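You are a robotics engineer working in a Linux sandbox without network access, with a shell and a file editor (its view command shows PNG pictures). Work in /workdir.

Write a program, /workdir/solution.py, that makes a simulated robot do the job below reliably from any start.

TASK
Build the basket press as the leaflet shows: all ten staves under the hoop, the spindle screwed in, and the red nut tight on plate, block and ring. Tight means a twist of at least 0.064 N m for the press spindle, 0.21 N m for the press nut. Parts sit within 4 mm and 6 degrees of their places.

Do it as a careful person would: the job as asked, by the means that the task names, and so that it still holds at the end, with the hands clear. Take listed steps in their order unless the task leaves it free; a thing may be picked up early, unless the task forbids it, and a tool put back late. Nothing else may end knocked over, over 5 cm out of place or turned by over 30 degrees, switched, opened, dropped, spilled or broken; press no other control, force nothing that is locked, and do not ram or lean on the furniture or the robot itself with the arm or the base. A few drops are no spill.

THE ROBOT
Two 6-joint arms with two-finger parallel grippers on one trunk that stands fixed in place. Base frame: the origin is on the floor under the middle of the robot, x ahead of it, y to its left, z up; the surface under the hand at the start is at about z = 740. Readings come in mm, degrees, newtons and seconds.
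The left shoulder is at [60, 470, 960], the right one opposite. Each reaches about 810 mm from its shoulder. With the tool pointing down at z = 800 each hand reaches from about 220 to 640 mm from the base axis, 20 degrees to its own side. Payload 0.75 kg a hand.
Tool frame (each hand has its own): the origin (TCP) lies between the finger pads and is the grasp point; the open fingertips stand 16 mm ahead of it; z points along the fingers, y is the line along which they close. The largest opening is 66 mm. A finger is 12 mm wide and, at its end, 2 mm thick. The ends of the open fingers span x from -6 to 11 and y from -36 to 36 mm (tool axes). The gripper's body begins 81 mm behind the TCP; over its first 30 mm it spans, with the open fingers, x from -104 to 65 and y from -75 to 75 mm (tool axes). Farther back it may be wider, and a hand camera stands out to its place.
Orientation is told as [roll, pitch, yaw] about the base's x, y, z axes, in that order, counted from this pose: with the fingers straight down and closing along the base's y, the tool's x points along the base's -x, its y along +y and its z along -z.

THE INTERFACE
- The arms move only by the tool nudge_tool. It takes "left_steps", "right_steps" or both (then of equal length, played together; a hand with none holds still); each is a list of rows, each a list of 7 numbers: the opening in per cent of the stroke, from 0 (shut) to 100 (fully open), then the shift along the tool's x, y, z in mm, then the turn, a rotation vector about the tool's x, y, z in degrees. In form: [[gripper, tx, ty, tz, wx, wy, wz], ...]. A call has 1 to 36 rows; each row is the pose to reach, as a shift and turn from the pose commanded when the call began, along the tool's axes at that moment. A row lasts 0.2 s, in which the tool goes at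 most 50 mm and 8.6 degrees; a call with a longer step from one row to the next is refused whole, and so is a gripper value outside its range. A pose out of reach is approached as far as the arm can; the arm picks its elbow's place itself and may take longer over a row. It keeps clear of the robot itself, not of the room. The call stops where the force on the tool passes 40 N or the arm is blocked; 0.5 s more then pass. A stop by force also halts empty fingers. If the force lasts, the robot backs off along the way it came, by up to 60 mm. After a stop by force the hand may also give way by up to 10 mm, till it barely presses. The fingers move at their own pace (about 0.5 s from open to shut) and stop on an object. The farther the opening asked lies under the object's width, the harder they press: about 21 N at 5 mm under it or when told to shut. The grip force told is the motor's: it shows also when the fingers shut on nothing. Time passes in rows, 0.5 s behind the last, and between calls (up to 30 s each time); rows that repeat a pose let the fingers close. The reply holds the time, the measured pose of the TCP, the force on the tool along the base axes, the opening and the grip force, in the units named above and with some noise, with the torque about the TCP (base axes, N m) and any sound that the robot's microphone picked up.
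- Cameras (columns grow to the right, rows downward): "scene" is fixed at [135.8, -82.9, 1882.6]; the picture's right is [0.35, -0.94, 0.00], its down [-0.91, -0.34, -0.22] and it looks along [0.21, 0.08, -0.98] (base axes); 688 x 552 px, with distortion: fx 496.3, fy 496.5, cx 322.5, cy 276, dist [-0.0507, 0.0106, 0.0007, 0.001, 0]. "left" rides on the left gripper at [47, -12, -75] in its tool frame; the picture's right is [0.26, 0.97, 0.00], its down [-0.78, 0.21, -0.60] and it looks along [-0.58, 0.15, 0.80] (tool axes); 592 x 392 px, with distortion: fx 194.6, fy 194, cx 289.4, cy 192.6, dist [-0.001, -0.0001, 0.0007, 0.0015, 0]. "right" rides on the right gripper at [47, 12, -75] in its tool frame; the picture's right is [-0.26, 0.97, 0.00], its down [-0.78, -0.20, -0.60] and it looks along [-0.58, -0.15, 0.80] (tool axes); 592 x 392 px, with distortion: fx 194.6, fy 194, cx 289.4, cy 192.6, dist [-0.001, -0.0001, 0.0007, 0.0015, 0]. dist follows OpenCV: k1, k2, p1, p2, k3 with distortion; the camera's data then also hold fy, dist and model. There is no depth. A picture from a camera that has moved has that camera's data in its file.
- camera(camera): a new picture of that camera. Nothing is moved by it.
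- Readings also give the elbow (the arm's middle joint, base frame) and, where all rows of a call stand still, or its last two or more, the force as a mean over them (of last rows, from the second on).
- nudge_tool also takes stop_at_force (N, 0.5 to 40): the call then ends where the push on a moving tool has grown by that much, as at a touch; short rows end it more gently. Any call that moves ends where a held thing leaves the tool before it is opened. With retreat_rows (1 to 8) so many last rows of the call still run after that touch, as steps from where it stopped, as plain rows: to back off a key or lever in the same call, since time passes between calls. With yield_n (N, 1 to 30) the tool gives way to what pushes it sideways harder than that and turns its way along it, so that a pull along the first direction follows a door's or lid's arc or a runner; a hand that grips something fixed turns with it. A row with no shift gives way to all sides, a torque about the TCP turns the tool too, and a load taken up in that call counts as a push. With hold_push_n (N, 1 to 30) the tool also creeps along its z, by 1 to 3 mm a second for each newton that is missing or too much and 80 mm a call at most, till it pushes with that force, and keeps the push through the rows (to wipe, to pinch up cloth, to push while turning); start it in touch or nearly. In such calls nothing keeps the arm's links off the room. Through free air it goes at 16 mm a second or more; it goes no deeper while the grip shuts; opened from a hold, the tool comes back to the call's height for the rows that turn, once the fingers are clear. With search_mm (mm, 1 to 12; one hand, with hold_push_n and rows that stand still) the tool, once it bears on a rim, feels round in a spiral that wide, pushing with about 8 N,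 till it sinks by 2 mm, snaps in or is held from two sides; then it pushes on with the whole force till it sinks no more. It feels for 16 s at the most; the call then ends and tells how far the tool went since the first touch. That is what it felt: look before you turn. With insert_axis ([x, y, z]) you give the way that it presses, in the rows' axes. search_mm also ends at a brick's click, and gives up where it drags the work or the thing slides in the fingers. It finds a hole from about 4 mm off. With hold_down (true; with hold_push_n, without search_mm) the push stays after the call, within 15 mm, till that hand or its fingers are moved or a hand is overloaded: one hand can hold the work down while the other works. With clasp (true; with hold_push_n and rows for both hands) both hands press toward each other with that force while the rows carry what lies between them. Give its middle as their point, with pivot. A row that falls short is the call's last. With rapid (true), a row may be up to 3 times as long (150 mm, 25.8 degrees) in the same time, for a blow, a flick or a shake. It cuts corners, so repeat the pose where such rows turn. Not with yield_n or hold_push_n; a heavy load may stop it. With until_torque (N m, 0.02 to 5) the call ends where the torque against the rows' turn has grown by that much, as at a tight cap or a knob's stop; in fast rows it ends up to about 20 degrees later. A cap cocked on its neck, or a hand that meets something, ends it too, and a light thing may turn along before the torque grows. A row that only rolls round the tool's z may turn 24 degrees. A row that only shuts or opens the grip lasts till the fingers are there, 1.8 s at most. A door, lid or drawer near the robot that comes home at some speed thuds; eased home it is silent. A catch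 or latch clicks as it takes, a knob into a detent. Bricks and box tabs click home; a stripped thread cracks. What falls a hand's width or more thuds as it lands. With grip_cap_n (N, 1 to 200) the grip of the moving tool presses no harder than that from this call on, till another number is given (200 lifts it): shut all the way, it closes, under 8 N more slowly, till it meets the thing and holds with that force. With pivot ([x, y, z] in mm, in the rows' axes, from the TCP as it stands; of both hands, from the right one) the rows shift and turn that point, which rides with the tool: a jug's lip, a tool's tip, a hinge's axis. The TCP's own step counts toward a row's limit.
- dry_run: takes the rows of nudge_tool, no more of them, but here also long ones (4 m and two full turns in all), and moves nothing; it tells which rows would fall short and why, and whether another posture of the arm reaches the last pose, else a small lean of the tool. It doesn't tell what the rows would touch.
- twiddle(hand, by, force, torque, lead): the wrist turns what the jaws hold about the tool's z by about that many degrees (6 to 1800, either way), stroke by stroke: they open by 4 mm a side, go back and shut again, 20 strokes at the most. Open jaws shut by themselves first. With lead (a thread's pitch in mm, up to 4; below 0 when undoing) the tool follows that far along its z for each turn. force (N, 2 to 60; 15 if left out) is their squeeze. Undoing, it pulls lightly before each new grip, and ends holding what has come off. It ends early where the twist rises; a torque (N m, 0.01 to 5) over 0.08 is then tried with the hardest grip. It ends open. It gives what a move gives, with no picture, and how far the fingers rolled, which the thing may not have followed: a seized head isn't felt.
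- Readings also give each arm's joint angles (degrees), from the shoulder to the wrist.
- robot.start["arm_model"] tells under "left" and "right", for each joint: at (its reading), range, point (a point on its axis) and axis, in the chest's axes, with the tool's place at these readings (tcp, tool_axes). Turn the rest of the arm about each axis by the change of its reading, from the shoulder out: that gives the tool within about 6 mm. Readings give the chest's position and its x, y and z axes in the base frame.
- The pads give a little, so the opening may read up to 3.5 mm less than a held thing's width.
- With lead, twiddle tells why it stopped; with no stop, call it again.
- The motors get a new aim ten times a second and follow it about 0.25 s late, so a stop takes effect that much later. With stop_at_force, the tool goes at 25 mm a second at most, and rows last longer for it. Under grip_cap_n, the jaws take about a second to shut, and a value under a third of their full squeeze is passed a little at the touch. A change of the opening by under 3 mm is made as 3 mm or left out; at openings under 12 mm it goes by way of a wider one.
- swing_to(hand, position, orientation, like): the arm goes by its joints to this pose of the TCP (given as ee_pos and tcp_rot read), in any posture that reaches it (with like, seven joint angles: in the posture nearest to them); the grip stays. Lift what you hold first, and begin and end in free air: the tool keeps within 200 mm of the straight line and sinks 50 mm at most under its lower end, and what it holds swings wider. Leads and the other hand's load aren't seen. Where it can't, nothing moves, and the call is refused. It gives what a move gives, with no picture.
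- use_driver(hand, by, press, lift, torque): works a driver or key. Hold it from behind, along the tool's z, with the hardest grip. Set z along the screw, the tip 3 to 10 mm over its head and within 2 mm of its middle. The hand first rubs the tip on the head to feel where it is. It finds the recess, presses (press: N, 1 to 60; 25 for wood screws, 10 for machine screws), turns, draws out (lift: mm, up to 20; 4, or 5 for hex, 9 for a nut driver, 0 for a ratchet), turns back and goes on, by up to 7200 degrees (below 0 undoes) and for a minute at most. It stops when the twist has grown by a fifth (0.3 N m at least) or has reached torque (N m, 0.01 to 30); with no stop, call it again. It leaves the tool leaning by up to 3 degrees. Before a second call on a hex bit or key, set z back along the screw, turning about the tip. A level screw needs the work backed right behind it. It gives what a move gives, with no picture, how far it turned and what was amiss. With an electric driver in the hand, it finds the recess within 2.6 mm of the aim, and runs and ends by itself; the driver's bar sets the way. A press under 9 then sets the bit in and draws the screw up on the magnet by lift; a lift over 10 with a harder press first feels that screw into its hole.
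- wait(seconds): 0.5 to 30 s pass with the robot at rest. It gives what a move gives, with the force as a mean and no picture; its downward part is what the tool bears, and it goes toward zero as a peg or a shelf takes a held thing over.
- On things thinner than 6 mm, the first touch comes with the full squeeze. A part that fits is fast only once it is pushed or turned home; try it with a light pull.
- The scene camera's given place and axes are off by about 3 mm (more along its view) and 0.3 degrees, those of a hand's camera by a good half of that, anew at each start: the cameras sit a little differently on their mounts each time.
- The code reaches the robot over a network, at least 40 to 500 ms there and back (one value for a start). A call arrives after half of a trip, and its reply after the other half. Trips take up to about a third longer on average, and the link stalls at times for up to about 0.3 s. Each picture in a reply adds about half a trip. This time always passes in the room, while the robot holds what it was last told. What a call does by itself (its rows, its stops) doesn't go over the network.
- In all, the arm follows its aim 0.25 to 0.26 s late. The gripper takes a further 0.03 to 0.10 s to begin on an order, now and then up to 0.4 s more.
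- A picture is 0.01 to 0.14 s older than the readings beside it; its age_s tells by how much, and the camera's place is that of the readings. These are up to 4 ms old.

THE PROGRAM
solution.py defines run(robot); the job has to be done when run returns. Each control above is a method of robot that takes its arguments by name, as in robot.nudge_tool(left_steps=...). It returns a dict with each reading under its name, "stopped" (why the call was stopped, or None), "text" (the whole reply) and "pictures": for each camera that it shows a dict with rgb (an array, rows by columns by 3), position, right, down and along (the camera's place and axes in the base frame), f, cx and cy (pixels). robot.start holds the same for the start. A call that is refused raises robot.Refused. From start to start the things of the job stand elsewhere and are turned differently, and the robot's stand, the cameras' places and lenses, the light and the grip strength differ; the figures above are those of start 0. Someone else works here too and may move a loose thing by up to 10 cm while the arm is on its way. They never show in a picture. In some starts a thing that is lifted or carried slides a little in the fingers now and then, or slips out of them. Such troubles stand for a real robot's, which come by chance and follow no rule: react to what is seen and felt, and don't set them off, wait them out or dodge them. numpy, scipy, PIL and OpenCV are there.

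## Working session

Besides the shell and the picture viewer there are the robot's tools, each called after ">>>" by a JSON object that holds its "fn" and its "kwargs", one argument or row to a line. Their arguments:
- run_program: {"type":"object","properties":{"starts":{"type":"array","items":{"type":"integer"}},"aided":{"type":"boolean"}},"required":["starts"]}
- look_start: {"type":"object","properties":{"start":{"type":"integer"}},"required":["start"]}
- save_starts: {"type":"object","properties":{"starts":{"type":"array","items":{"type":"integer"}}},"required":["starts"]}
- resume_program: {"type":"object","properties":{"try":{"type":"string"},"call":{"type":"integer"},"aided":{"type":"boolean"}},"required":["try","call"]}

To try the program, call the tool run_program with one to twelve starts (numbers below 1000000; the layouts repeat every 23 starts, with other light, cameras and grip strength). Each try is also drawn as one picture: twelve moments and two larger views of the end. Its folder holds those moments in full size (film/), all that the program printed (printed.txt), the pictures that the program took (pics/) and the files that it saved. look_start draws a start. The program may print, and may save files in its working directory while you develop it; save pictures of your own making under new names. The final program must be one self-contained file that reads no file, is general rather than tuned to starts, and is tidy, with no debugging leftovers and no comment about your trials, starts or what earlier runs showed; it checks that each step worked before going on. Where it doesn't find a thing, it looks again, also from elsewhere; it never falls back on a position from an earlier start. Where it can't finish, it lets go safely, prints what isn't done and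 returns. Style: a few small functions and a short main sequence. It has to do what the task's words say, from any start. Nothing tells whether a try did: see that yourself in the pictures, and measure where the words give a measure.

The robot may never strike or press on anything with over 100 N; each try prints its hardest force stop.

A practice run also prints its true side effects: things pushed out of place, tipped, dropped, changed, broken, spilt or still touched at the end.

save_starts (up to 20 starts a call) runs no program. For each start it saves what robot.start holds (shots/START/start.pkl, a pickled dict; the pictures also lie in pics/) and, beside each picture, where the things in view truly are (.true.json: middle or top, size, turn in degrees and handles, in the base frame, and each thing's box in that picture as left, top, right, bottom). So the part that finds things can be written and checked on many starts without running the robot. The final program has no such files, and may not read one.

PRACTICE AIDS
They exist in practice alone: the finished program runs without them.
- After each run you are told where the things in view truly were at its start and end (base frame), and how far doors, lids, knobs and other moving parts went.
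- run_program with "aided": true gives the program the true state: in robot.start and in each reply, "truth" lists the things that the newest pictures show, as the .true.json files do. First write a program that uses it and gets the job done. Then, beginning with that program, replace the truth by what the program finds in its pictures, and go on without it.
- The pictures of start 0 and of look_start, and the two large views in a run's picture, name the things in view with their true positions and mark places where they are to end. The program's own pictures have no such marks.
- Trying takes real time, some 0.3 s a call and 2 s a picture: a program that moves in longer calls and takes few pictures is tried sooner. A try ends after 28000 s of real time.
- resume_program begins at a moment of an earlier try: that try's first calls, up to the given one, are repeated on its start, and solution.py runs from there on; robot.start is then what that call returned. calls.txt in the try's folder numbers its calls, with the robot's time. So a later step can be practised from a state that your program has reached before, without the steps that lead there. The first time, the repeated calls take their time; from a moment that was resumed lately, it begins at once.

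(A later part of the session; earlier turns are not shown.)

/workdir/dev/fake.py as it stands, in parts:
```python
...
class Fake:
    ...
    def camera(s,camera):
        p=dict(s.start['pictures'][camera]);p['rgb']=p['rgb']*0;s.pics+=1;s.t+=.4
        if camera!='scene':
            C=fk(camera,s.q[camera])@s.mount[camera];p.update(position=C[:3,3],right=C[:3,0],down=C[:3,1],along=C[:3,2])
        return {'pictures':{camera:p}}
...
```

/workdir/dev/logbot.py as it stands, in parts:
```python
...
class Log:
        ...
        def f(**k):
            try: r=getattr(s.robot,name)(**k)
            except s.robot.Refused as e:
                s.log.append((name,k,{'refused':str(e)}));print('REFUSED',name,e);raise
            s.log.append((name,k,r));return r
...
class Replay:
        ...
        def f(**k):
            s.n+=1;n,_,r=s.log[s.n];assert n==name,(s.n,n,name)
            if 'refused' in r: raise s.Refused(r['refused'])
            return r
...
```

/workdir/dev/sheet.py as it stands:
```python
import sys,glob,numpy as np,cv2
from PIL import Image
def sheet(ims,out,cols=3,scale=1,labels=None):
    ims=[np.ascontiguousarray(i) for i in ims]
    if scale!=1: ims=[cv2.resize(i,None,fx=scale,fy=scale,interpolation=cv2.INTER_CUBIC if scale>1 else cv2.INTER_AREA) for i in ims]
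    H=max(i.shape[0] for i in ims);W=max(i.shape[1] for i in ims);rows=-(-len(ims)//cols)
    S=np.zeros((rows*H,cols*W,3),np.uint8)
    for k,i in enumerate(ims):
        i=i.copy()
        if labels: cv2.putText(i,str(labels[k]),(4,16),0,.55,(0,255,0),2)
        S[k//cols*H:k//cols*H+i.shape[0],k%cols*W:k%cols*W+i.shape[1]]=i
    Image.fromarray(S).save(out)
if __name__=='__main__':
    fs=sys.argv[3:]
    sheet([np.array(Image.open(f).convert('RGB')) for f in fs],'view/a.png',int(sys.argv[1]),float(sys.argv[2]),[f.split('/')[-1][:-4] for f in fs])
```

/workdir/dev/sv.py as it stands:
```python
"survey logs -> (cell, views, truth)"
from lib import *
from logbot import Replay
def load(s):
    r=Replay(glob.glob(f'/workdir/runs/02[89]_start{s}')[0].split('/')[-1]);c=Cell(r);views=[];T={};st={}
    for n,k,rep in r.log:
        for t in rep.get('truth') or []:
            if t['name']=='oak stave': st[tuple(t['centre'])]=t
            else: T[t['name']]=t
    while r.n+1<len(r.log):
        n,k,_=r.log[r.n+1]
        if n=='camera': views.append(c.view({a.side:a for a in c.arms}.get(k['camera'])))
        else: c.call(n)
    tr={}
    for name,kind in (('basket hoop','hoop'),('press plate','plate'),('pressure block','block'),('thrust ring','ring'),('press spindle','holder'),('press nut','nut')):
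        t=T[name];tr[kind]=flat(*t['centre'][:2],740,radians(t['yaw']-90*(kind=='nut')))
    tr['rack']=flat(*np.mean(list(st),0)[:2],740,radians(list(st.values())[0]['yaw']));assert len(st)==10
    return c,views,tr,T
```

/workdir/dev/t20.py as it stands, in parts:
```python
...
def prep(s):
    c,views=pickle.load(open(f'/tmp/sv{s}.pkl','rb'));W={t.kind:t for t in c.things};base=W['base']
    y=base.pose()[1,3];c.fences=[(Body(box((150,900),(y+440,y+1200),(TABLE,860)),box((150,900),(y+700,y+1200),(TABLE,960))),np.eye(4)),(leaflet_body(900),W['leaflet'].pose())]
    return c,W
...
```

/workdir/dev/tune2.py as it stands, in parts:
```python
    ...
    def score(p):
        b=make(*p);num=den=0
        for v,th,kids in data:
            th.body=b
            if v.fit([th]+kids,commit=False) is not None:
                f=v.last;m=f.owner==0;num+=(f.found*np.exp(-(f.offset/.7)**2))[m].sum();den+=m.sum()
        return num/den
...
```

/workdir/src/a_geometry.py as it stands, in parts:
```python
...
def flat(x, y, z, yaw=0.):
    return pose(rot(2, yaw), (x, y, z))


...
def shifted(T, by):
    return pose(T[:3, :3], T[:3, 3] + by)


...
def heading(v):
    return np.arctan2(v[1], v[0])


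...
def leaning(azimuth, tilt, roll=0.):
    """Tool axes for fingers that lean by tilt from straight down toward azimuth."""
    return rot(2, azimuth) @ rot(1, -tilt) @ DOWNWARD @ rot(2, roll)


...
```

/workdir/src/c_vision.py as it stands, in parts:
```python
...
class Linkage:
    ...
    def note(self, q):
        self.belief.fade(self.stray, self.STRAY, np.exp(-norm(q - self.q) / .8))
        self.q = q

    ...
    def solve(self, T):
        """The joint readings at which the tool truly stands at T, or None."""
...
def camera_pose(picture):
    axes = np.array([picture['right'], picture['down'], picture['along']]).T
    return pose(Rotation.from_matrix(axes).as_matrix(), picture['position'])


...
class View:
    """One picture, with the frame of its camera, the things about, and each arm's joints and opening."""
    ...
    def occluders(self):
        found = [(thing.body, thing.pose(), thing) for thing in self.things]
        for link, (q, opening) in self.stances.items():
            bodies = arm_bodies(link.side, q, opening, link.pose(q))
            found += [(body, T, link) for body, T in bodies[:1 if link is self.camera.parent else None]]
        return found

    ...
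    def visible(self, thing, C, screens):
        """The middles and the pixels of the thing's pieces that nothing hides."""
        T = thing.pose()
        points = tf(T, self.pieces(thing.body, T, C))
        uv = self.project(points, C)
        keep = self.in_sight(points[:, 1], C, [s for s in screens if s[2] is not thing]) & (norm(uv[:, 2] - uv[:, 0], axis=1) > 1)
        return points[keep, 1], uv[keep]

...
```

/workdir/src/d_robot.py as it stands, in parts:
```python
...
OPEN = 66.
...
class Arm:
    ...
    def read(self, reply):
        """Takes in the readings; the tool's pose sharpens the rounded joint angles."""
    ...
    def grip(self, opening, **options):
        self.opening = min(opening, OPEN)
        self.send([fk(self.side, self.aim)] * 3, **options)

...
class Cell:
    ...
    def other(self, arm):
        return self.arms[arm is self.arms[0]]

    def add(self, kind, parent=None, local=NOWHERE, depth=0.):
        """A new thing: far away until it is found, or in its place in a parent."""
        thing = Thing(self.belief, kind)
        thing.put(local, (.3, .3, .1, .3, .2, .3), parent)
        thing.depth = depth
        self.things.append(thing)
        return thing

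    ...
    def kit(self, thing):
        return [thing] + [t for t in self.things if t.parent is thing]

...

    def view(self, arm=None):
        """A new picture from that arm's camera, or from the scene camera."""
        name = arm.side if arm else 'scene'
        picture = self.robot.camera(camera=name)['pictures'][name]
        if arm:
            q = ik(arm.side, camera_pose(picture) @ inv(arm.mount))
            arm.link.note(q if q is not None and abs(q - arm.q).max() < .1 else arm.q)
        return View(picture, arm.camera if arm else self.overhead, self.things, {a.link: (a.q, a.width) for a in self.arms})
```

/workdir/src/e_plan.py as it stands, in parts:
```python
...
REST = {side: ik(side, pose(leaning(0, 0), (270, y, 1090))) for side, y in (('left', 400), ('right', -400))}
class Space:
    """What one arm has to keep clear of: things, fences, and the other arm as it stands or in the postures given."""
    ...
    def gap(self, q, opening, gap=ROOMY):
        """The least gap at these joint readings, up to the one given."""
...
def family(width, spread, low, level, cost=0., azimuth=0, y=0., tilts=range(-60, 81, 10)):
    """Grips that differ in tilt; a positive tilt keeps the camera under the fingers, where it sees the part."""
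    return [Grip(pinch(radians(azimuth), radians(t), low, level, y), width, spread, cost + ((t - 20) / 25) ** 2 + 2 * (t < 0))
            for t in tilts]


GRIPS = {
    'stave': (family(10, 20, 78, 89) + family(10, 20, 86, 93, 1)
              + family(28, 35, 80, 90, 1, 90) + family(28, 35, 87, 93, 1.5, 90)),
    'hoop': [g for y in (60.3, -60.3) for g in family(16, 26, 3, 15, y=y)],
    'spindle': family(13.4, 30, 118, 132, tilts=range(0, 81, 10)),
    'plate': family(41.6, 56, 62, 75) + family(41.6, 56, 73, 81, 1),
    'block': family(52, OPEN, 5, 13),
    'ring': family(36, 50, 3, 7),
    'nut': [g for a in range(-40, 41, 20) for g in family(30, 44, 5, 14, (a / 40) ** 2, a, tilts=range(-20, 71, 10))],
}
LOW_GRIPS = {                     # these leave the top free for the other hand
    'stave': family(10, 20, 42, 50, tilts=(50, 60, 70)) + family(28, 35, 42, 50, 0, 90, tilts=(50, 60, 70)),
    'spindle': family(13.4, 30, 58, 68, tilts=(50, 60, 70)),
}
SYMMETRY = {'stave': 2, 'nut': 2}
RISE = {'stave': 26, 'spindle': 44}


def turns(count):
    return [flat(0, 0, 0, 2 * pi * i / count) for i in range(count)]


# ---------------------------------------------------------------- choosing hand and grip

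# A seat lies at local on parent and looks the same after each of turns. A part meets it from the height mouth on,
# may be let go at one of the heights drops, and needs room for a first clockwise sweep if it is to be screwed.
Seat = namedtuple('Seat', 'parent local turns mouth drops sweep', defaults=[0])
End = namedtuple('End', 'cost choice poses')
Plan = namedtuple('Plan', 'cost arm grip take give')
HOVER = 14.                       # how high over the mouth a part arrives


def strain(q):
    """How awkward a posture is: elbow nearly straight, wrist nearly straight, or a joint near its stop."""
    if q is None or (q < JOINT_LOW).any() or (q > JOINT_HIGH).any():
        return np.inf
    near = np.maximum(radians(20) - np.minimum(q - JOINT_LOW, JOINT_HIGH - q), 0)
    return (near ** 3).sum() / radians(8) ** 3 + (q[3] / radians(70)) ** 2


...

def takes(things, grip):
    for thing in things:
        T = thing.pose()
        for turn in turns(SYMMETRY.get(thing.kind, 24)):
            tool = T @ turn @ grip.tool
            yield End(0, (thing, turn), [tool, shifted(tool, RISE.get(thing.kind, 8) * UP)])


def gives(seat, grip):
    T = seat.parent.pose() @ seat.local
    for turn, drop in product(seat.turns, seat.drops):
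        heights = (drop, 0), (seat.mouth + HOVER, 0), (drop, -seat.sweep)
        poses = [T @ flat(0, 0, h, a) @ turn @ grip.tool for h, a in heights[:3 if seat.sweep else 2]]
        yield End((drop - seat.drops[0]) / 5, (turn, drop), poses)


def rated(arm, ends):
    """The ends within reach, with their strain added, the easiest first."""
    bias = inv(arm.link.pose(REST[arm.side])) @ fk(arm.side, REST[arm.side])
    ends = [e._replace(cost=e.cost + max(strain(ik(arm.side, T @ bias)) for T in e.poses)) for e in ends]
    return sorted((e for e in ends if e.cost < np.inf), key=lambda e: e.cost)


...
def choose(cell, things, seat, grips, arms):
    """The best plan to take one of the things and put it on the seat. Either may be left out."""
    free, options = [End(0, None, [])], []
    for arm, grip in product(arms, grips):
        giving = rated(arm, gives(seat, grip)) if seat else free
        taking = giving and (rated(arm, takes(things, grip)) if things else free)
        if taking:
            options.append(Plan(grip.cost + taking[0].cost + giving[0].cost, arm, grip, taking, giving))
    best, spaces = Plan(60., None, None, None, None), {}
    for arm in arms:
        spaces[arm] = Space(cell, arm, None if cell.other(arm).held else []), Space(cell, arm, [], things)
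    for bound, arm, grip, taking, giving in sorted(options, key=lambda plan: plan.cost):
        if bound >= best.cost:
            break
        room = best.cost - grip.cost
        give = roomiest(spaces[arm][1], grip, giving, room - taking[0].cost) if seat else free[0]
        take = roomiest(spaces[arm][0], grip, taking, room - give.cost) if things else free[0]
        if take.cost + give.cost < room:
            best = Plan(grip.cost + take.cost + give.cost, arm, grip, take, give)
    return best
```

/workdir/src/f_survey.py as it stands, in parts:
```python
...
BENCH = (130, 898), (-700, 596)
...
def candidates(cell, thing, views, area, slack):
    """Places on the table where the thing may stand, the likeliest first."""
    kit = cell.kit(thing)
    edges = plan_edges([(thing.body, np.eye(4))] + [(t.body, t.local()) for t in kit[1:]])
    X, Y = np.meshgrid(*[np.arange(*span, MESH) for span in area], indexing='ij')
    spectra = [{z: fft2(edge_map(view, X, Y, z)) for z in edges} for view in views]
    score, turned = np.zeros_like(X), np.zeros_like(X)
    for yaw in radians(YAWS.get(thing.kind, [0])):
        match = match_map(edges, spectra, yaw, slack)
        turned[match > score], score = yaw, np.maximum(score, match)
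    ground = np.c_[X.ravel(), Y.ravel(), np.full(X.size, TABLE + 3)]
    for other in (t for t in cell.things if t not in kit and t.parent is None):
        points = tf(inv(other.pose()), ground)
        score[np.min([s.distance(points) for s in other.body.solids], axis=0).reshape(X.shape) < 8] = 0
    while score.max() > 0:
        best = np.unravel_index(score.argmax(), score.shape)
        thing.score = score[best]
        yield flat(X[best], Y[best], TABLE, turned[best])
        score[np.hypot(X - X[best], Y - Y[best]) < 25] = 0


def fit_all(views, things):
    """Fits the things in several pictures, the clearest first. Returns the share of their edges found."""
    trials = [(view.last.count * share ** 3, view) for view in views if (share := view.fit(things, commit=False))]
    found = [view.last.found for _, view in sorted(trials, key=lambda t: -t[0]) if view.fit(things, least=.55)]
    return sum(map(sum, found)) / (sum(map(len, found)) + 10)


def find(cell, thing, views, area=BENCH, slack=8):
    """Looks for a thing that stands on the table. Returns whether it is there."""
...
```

```bash
cd /workdir && python3 - <<'E'
def sub(f,a,b,n=1):
    s=open(f).read();assert s.count(a)>=1,(f,a);open(f,'w').write(s.replace(a,b) if n==0 else s.replace(a,b,n))
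P='src/e_plan.py'
s=open(P).read()
a=s.index('GRIPS = {');b=s.index('def strain')
s=s[:a]+'''GRIPS = {
    'stave': [g for low, level, cost in ((78, 89, 0), (86, 93, 1), (90, 95, 3))
              for g in family(10, 20, low, level, cost) + family(28, 35, low, level, cost + 1, 90)],
    'hoop': [g for y in (60.3, -60.3) for g in family(16, 26, 3, 15, y=y)],
    'spindle': family(13.4, 30, 118, 132, tilts=range(0, 81, 10)),
    'plate': family(41.6, 56, 62, 75) + family(41.6, 56, 73, 81, 1),
    'block': family(52, OPEN, 5, 13),
    'ring': family(36, 50, 3, 7),
    'nut': [g for a in range(-40, 41, 20) for g in family(30, 44, 5, 14, (a / 40) ** 2, a, tilts=range(-20, 71, 10))],
}
PASSING_GRIPS = family(13.4, 30, 58, 68, tilts=(40, 50, 60, 70))      # these leave the spindle's top to the other hand
SYMMETRY = {'stave': 2, 'nut': 2}


def evenly(count):
    """Angles round the circle, each at no cost."""
    return {2 * pi * i / count: 0 for i in range(count)}


# ---------------------------------------------------------------- choosing hand and grip

class Seat(namedtuple('Seat', 'parent local angles mouth drops sweep', defaults=[0])):
    """A place for a part, at local on parent or on the table, that takes it at any of the angles (at their cost).

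    The part meets it from the height mouth on, may be let go at one of the heights drops,
    and is given a first clockwise sweep if it is to be screwed.
    """

    def pose(self, height=0., angle=0.):
        return (self.parent.pose() if self.parent else np.eye(4)) @ self.local @ flat(0, 0, height, angle)


End = namedtuple('End', 'cost choice poses')
Plan = namedtuple('Plan', 'cost arm grip take give')
HOVER = 14.                       # how high over the mouth a part arrives


'''+s[b:]
a=s.index('def takes');b=s.index('def rated')
s=s[:a]+'''def takes(things, grip):
    for thing in things:
        T = thing.pose()
        for angle in evenly(SYMMETRY.get(thing.kind, 24)):
            tool = T @ flat(0, 0, 0, angle) @ grip.tool
            yield End(0, (thing, angle), [tool, shifted(tool, (thing.depth + 8) * UP)])


def gives(seat, grip):
    T = seat.pose()
    for (angle, cost), drop in product(seat.angles.items(), seat.drops):
        stages = (drop, angle), (seat.mouth + HOVER, angle), (drop, angle - seat.sweep)
        poses = [T @ flat(0, 0, *stage) @ grip.tool for stage in stages[:3 if seat.sweep else 2]]
        yield End(cost + (drop - seat.drops[0]) / 5, (angle, drop), poses)


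'''+s[b:]
s=s.replace('''        spaces[arm] = Space(cell, arm, None if cell.other(arm).held else []), Space(cell, arm, [], things)
''','''        other = cell.other(arm)
        parked = [REST[other.side]]
        spaces[arm] = Space(cell, arm, None if other.held else parked), Space(cell, arm, parked, things)
''')
s+='''

def vantage(cell, arm, things, postures=None):
    """The posture in which the arm's camera sees most edges of the things, or None."""
    space, target = Space(cell, arm, postures), tf(things[0].pose(), things[0].body.middle)
    view = cell.view(arm, cell.robot.start['pictures'][arm.side])
    best, most = None, 0
    for turn, tilt, distance in product(range(-45, 46, 15), (15, 35, 55, 70), (200, 260, 340, 450)):
        R = leaning(heading(target - SHOULDER[arm.side]) + radians(turn), radians(tilt))
        q = arm.link.solve(pose(R, target - R @ (distance * CLEAR_RAY + arm.mount[:3, 3])))
        if strain(q) < 6 and space.gap(q, OPEN, 30) > 29:
            view.stances[arm.link] = q, OPEN
            screens = view.occluders()
            seen = sum(np.sqrt(len(view.visible(thing, view.eye(), screens)[0])) for thing in things)
            best, most = (q, seen) if seen > most else (best, most)
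    return best
'''
s=s.replace("HOVER = 14.  ","CLEAR_RAY = rot(1, radians(-13)) @ UP      # where a hand camera looks past its fingers\nHOVER = 14.  ")
open(P,'w').write(s)
R='src/d_robot.py'
s=open(R).read()
a=s.index('    def view(self')
s=s[:a]+'''    def view(self, arm=None, picture=None):
        """A new picture from that arm's camera, or from the scene camera."""
        if picture is None:
            name = arm.side if arm else 'scene'
            picture = self.robot.camera(camera=name)['pictures'][name]
            q = ik(arm.side, camera_pose(picture) @ inv(arm.mount)) if arm else None
            if q is not None and abs(q - arm.q).max() < .1:
                arm.link.note(q)
        return View(picture, arm.camera if arm else self.overhead, self.things, {a.link: (a.q, a.width) for a in self.arms})
'''
open(R,'w').write(s)
F='src/f_survey.py'
s=open(F).read()
a=s.index('def fit_all')
s=s[:a].replace("        thing.score = score[best]\n","")+'''def find(cell, thing, views, area=BENCH):
    """Looks for a thing that stands on the table. Returns whether it is there."""
    belief, slack = cell.belief, 24 if thing.kind == 'base' else 8
    before, trials = (thing.pose(), belief.x.copy(), belief.P.copy()), []
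    for T in islice(candidates(cell, thing, views, area, slack), 4):
        thing.put(T, (slack * .7, 25 if thing.kind == 'leaflet' else slack * .7, .2, .1, .1, 4))
        share = fit_all(views, cell.kit(thing))
        thing.trace = getattr(thing, 'trace', []) + [(round(float(share), 2), T[:2, 3].tolist())]  #dbg
        belief.x, belief.P = before[1].copy(), before[2].copy()
    return True
'''
open(F,'w').write(s)
E
cat > dev/t21.py <<'E'
from sv import *
import time
def find2(cell,thing,views):
    belief, slack = cell.belief, 24 if thing.kind == 'base' else 8
    out=[];keep=None
    for T in islice(candidates(cell, thing, views, BENCH, slack), 3):
        x,P=belief.x.copy(),belief.P.copy()
        sg=(slack * .7, 25 if thing.kind == 'leaflet' else slack * .7, .2, .1, .1, 4)
        thing.put(T, sg)
        for v in views: v.last=None
        sh=fit_all(views,cell.kit(thing))
        F=[v.last.found for v in views if v.last is not None]
        good=[f for f in F if f.mean()>.55]
        out.append((round(float(sh),2),round(float(sum(map(sum,good))/(sum(map(len,good))+10)),2),int(sum(map(sum,good)))))
        if keep is None: keep=(T,belief.x.copy(),belief.P.copy())
        belief.x,belief.P=x,P
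    thing.put(keep[0],sg);belief.x,belief.P=keep[1:]
    return out
for s in map(int,sys.argv[1:]):
    c,views,tr,_=load(s);t=time.time()
    W={k:c.add(k) for k in ('base','leaflet','rack','hoop','plate','nut','holder','block','ring')}
    for S in SLOTS: c.add('stave',W['rack'],S,18)
    c.add('spindle',W['holder'],flat(0,0,6),34)
    for kind,th in W.items():
        o=find2(c,th,views);P=th.pose()
        e=P[:2,3]-tr[kind][:2,3] if kind in tr else P[:2,3]
        print(s,'%7s'%kind,e.round(),o,'%.0fs'%(time.time()-t),flush=True)
    c.robot=None;pickle.dump((c,views),open(f'/tmp/sv{s}.pkl','wb'))
E
export OMP_NUM_THREADS=1 OPENBLAS_NUM_THREADS=1
(python3 dev/t21.py $(seq 0 11) > /tmp/a.txt 2>&1 &) ; (python3 dev/t21.py $(seq 12 22) > /tmp/b.txt 2>&1 &); sleep 100; cat /tmp/a.txt /tmp/b.txt | head -40
```

```text
0    base [536.  39.] [(0.73, 0.73, 710), (0.73, 0.73, 702), (0.73, 0.73, 704)] 3s
0 leaflet [699.  47.] [(0.89, 0.88, 316), (0.9, 0.88, 317), (0.89, 0.88, 306)] 6s
0    rack [-7.  2.] [(0.7, 0.7, 1316), (0.7, 0.7, 1320), (0.31, 0.52, 78)] 19s
0    hoop [-8.  6.] [(0.82, 0.81, 251), (0.82, 0.81, 249), (0.81, 0.8, 254)] 21s
0   plate [-7.  8.] [(0.67, 0.65, 112), (0.22, 0.0, 0), (0.23, 0.0, 0)] 24s
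0     nut [-6.  2.] [(0.62, 0.62, 33), (0.29, 0.0, 0), (0.43, 0.28, 5)] 26s
0  holder [-4.  6.] [(0.71, 0.73, 198), (0.22, 0.0, 0), (0.16, 0.0, 0)] 31s
0   block [-3.  6.] [(0.63, 0.6, 55), (0.12, 0.0, 0), (0.25, 0.0, 0)] 32s
0    ring [-5.  4.] [(0.61, 0.61, 51), (0.49, 0.5, 26), (0.29, 0.35, 9)] 34s
1    base [544.  37.] [(0.76, 0.81, 563), (0.74, 0.79, 553), (0.76, 0.8, 560)] 3s
1 leaflet [697.  74.] [(0.83, 0.82, 309), (0.82, 0.81, 310), (0.82, 0.81, 309)] 6s
1    rack [ 2. -0.] [(0.71, 0.71, 1635), (0.55, 0.58, 520), (0.55, 0.57, 795)] 18s
1    hoop [2. 2.] [(0.89, 0.87, 309), (0.89, 0.88, 311), (0.8, 0.78, 280)] 20s
1   plate [2. 4.] [(0.63, 0.62, 209), (0.19, 0.0, 0), (0.19, 0.24, 4)] 23s
1     nut [ 3. -1.] [(0.61, 0.6, 65), (0.31, 0.26, 5), (0.13, 0.0, 0)] 25s
1  holder [2. 5.] [(0.81, 0.79, 256), (0.21, 0.0, 0), (0.31, 0.0, 0)] 29s
1   block [0. 6.] [(0.62, 0.61, 56), (0.07, 0.0, 0), (0.26, 0.0, 0)] 31s
1    ring [1. 2.] [(0.63, 0.63, 56), (0.32, 0.0, 0), (0.44, 0.36, 10)] 33s
2    base [533.  30.] [(0.89, 0.88, 720), (0.88, 0.89, 707), (0.8, 0.85, 588)] 4s
2 leaflet [705.  50.] [(0.79, 0.87, 256), (0.84, 0.83, 288), (0.81, 0.88, 260)] 7s
2    rack [-5. -7.] [(0.77, 0.81, 1412), (0.61, 0.67, 993), (0.76, 0.81, 1405)] 20s
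2    hoop [-11.  -5.] [(0.92, 0.91, 308), (0.24, 0.0, 0), (0.92, 0.9, 297)] 22s
2   plate [-12.  -5.] [(0.68, 0.67, 154), (0.2, 0.0, 0), (0.7, 0.68, 154)] 25s
2     nut [-9. -5.] [(0.72, 0.69, 93), (0.32, 0.38, 6), (0.38, 0.0, 0)] 27s
2  holder [-10.  -4.] [(0.84, 0.82, 277), (0.27, 0.0, 0), (0.26, 0.26, 5)] 31s
12    base [550. -19.] [(0.76, 0.75, 716), (0.79, 0.79, 746), (0.83, 0.82, 780)] 3s
12 leaflet [691.   7.] [(0.87, 0.85, 298), (0.87, 0.85, 296), (0.87, 0.85, 278)] 6s
12    rack [ 8. -3.] [(0.81, 0.8, 1820), (0.8, 0.8, 1813), (0.61, 0.63, 1279)] 20s
12    hoop [ 8. -1.] [(0.87, 0.86, 263), (0.87, 0.86, 263), (0.27, 0.0, 0)] 21s
12   plate [ 9. -2.] [(0.71, 0.69, 183), (0.21, 0.0, 0), (0.2, 0.0, 0)] 23s
12     nut [ 9. -4.] [(0.65, 0.63, 97), (0.27, 0.0, 0), (0.28, 0.0, 0)] 27s
12  holder [ 7. -1.] [(0.82, 0.82, 237), (0.23, 0.0, 0), (0.31, 0.0, 0)] 31s
12   block [ 6. -3.] [(0.67, 0.64, 66), (0.17, 0.0, 0), (0.32, 0.25, 4)] 33s
12    ring [ 9. -3.] [(0.72, 0.69, 76), (0.38, 0.42, 10), (0.31, 0.0, 0)] 34s
13    base [536.  38.] [(0.69, 0.7, 569), (0.61, 0.69, 395), (0.66, 0.69, 523)] 3s
13 leaflet [705.  40.] [(0.76, 0.75, 280), (0.76, 0.78, 260), (0.77, 0.76, 283)] 6s
13    rack [-8.  0.] [(0.68, 0.67, 1337), (0.67, 0.67, 1338), (0.55, 0.57, 702)] 19s
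13    hoop [-5.  2.] [(0.68, 0.77, 154), (0.73, 0.71, 179), (0.25, 0.0, 0)] 21s
13   plate [-5.  3.] [(0.55, 0.58, 70), (0.23, 0.0, 0), (0.27, 0.0, 0)] 23s
13     nut [-7.  1.] [(0.66, 0.63, 69), (0.0, 0.0, 0), (0.27, 0.43, 12)] 26s
```

```bash
cd /workdir && sleep 280; cat /tmp/a.txt /tmp/b.txt | python3 -c "
import sys,re,ast,collections
D=collections.defaultdict(list)
for l in sys.stdin:
    m=re.match(r'(\d+)\s+(\w+) \[(.*?)\] (\[.*\])',l)
    if not m: print(l);continue
    D[m[2]].append((int(m[1]),ast.literal_eval(m[4]),m[3]))
for k,v in D.items():
    print(k,len(v),'true',sorted((o[0][0],s) for s,o,e in v)[:5],'second',sorted((max(x[0] for x in o[1:]),s) for s,o,e in v if max(x[0] for x in o[1:])<o[0][0]-.05)[-4:])
"
```

```text
base 23 true [(0.65, 6), (0.69, 13), (0.72, 10), (0.73, 0), (0.74, 7)] second []
leaflet 23 true [(0.23, 6), (0.74, 22), (0.76, 13), (0.78, 7), (0.79, 2)] second []
rack 23 true [(0.66, 20), (0.67, 6), (0.68, 13), (0.7, 0), (0.71, 1)] second [(0.55, 1), (0.65, 4), (0.67, 10)]
hoop 23 true [(0.6, 6), (0.68, 13), (0.79, 22), (0.81, 10), (0.82, 0)] second [(0.28, 5), (0.82, 4)]
plate 23 true [(0.36, 6), (0.55, 13), (0.59, 5), (0.61, 7), (0.61, 15)] second [(0.27, 18), (0.29, 21), (0.31, 20), (0.36, 22)]
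nut 23 true [(0.5, 5), (0.61, 1), (0.62, 0), (0.62, 3), (0.63, 8)] second [(0.44, 10), (0.45, 15), (0.48, 19), (0.6, 6)]
holder 23 true [(0.43, 6), (0.71, 0), (0.72, 13), (0.77, 14), (0.77, 22)] second [(0.41, 17), (0.43, 9), (0.45, 21), (0.5, 16)]
block 23 true [(0.32, 6), (0.51, 13), (0.54, 21), (0.58, 14), (0.6, 9)] second [(0.35, 10), (0.37, 13), (0.39, 18), (0.42, 22)]
ring 23 true [(0.49, 13), (0.5, 6), (0.55, 22), (0.57, 7), (0.59, 19)] second [(0.49, 0), (0.49, 11), (0.52, 17), (0.54, 3)]
```

```bash
cd /workdir && grep -h "^6 " /tmp/a.txt; grep -h "^\(17\|3\|4\|13\) .*\(ring\|rack\)" /tmp/a.txt /tmp/b.txt; ls runs/028_start6/pics; python3 dev/sheet.py 3 0.9 runs/028_start6/pics/0*_{scene,left,right}.png 2>&1 | tail -1
```

```text
6    base [532.  36.] [(0.65, 0.89, 412), (0.68, 0.83, 476), (0.91, 0.9, 764)] 4s
6 leaflet [196. 356.] [(0.23, 0.0, 0), (0.23, 0.0, 0), (0.25, 0.0, 0)] 6s
6    rack [-6. -2.] [(0.67, 0.78, 1251), (0.66, 0.78, 1237), (0.57, 0.66, 811)] 20s
6    hoop [-7.  1.] [(0.6, 0.8, 152), (0.4, 0.87, 74), (0.57, 0.77, 147)] 22s
6   plate [13. 29.] [(0.36, 0.56, 35), (0.23, 0.0, 0), (0.34, 0.6, 36)] 24s
6     nut [-7. -0.] [(0.76, 0.65, 22), (0.36, 0.26, 5), (0.6, 0.57, 58)] 27s
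6  holder [-4. -1.] [(0.43, 0.74, 70), (0.33, 0.78, 53), (0.35, 0.5, 29)] 31s
6   block [2. 4.] [(0.32, 0.63, 22), (0.37, 0.6, 33), (0.0, 0.0, 0)] 33s
6    ring [-11.  -4.] [(0.5, 0.65, 51), (0.46, 0.5, 25), (0.25, 0.5, 17)] 35s
3    rack [-3. -3.] [(0.79, 0.79, 1540), (0.6, 0.62, 1051), (0.78, 0.78, 1514)] 19s
3    ring [-1.  2.] [(0.75, 0.72, 84), (0.54, 0.5, 25), (0.0, 0.0, 0)] 33s
4    rack [ 1. -4.] [(0.79, 0.81, 1090), (0.65, 0.66, 843), (0.65, 0.66, 838)] 22s
4    ring [-4. -2.] [(0.66, 0.62, 57), (0.13, 0.0, 0), (0.0, 0.0, 0)] 37s
13    rack [-8.  0.] [(0.68, 0.67, 1337), (0.67, 0.67, 1338), (0.55, 0.57, 702)] 19s
13    ring [-1.  4.] [(0.49, 0.43, 15), (0.3, 0.38, 9), (0.09, 0.0, 0)] 33s
17    rack [ 6. -1.] [(0.83, 0.83, 1600), (0.64, 0.65, 1288), (0.82, 0.82, 1613)] 19s
17    ring [4. 2.] [(0.77, 0.72, 59), (0.52, 0.43, 16), (0.04, 0.0, 0)] 37s
000_left.json
000_left.png
000_right.json
000_right.png
000_scene.json
000_scene.png
003_scene.json
003_scene.png
005_left.json
005_left.png
007_left.json
007_left.png
010_left.json
010_left.png
012_left.json
012_left.png
016_right.json
016_right.png
018_right.json
018_right.png
020_right.json
020_right.png
023_right.json
023_right.png
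```

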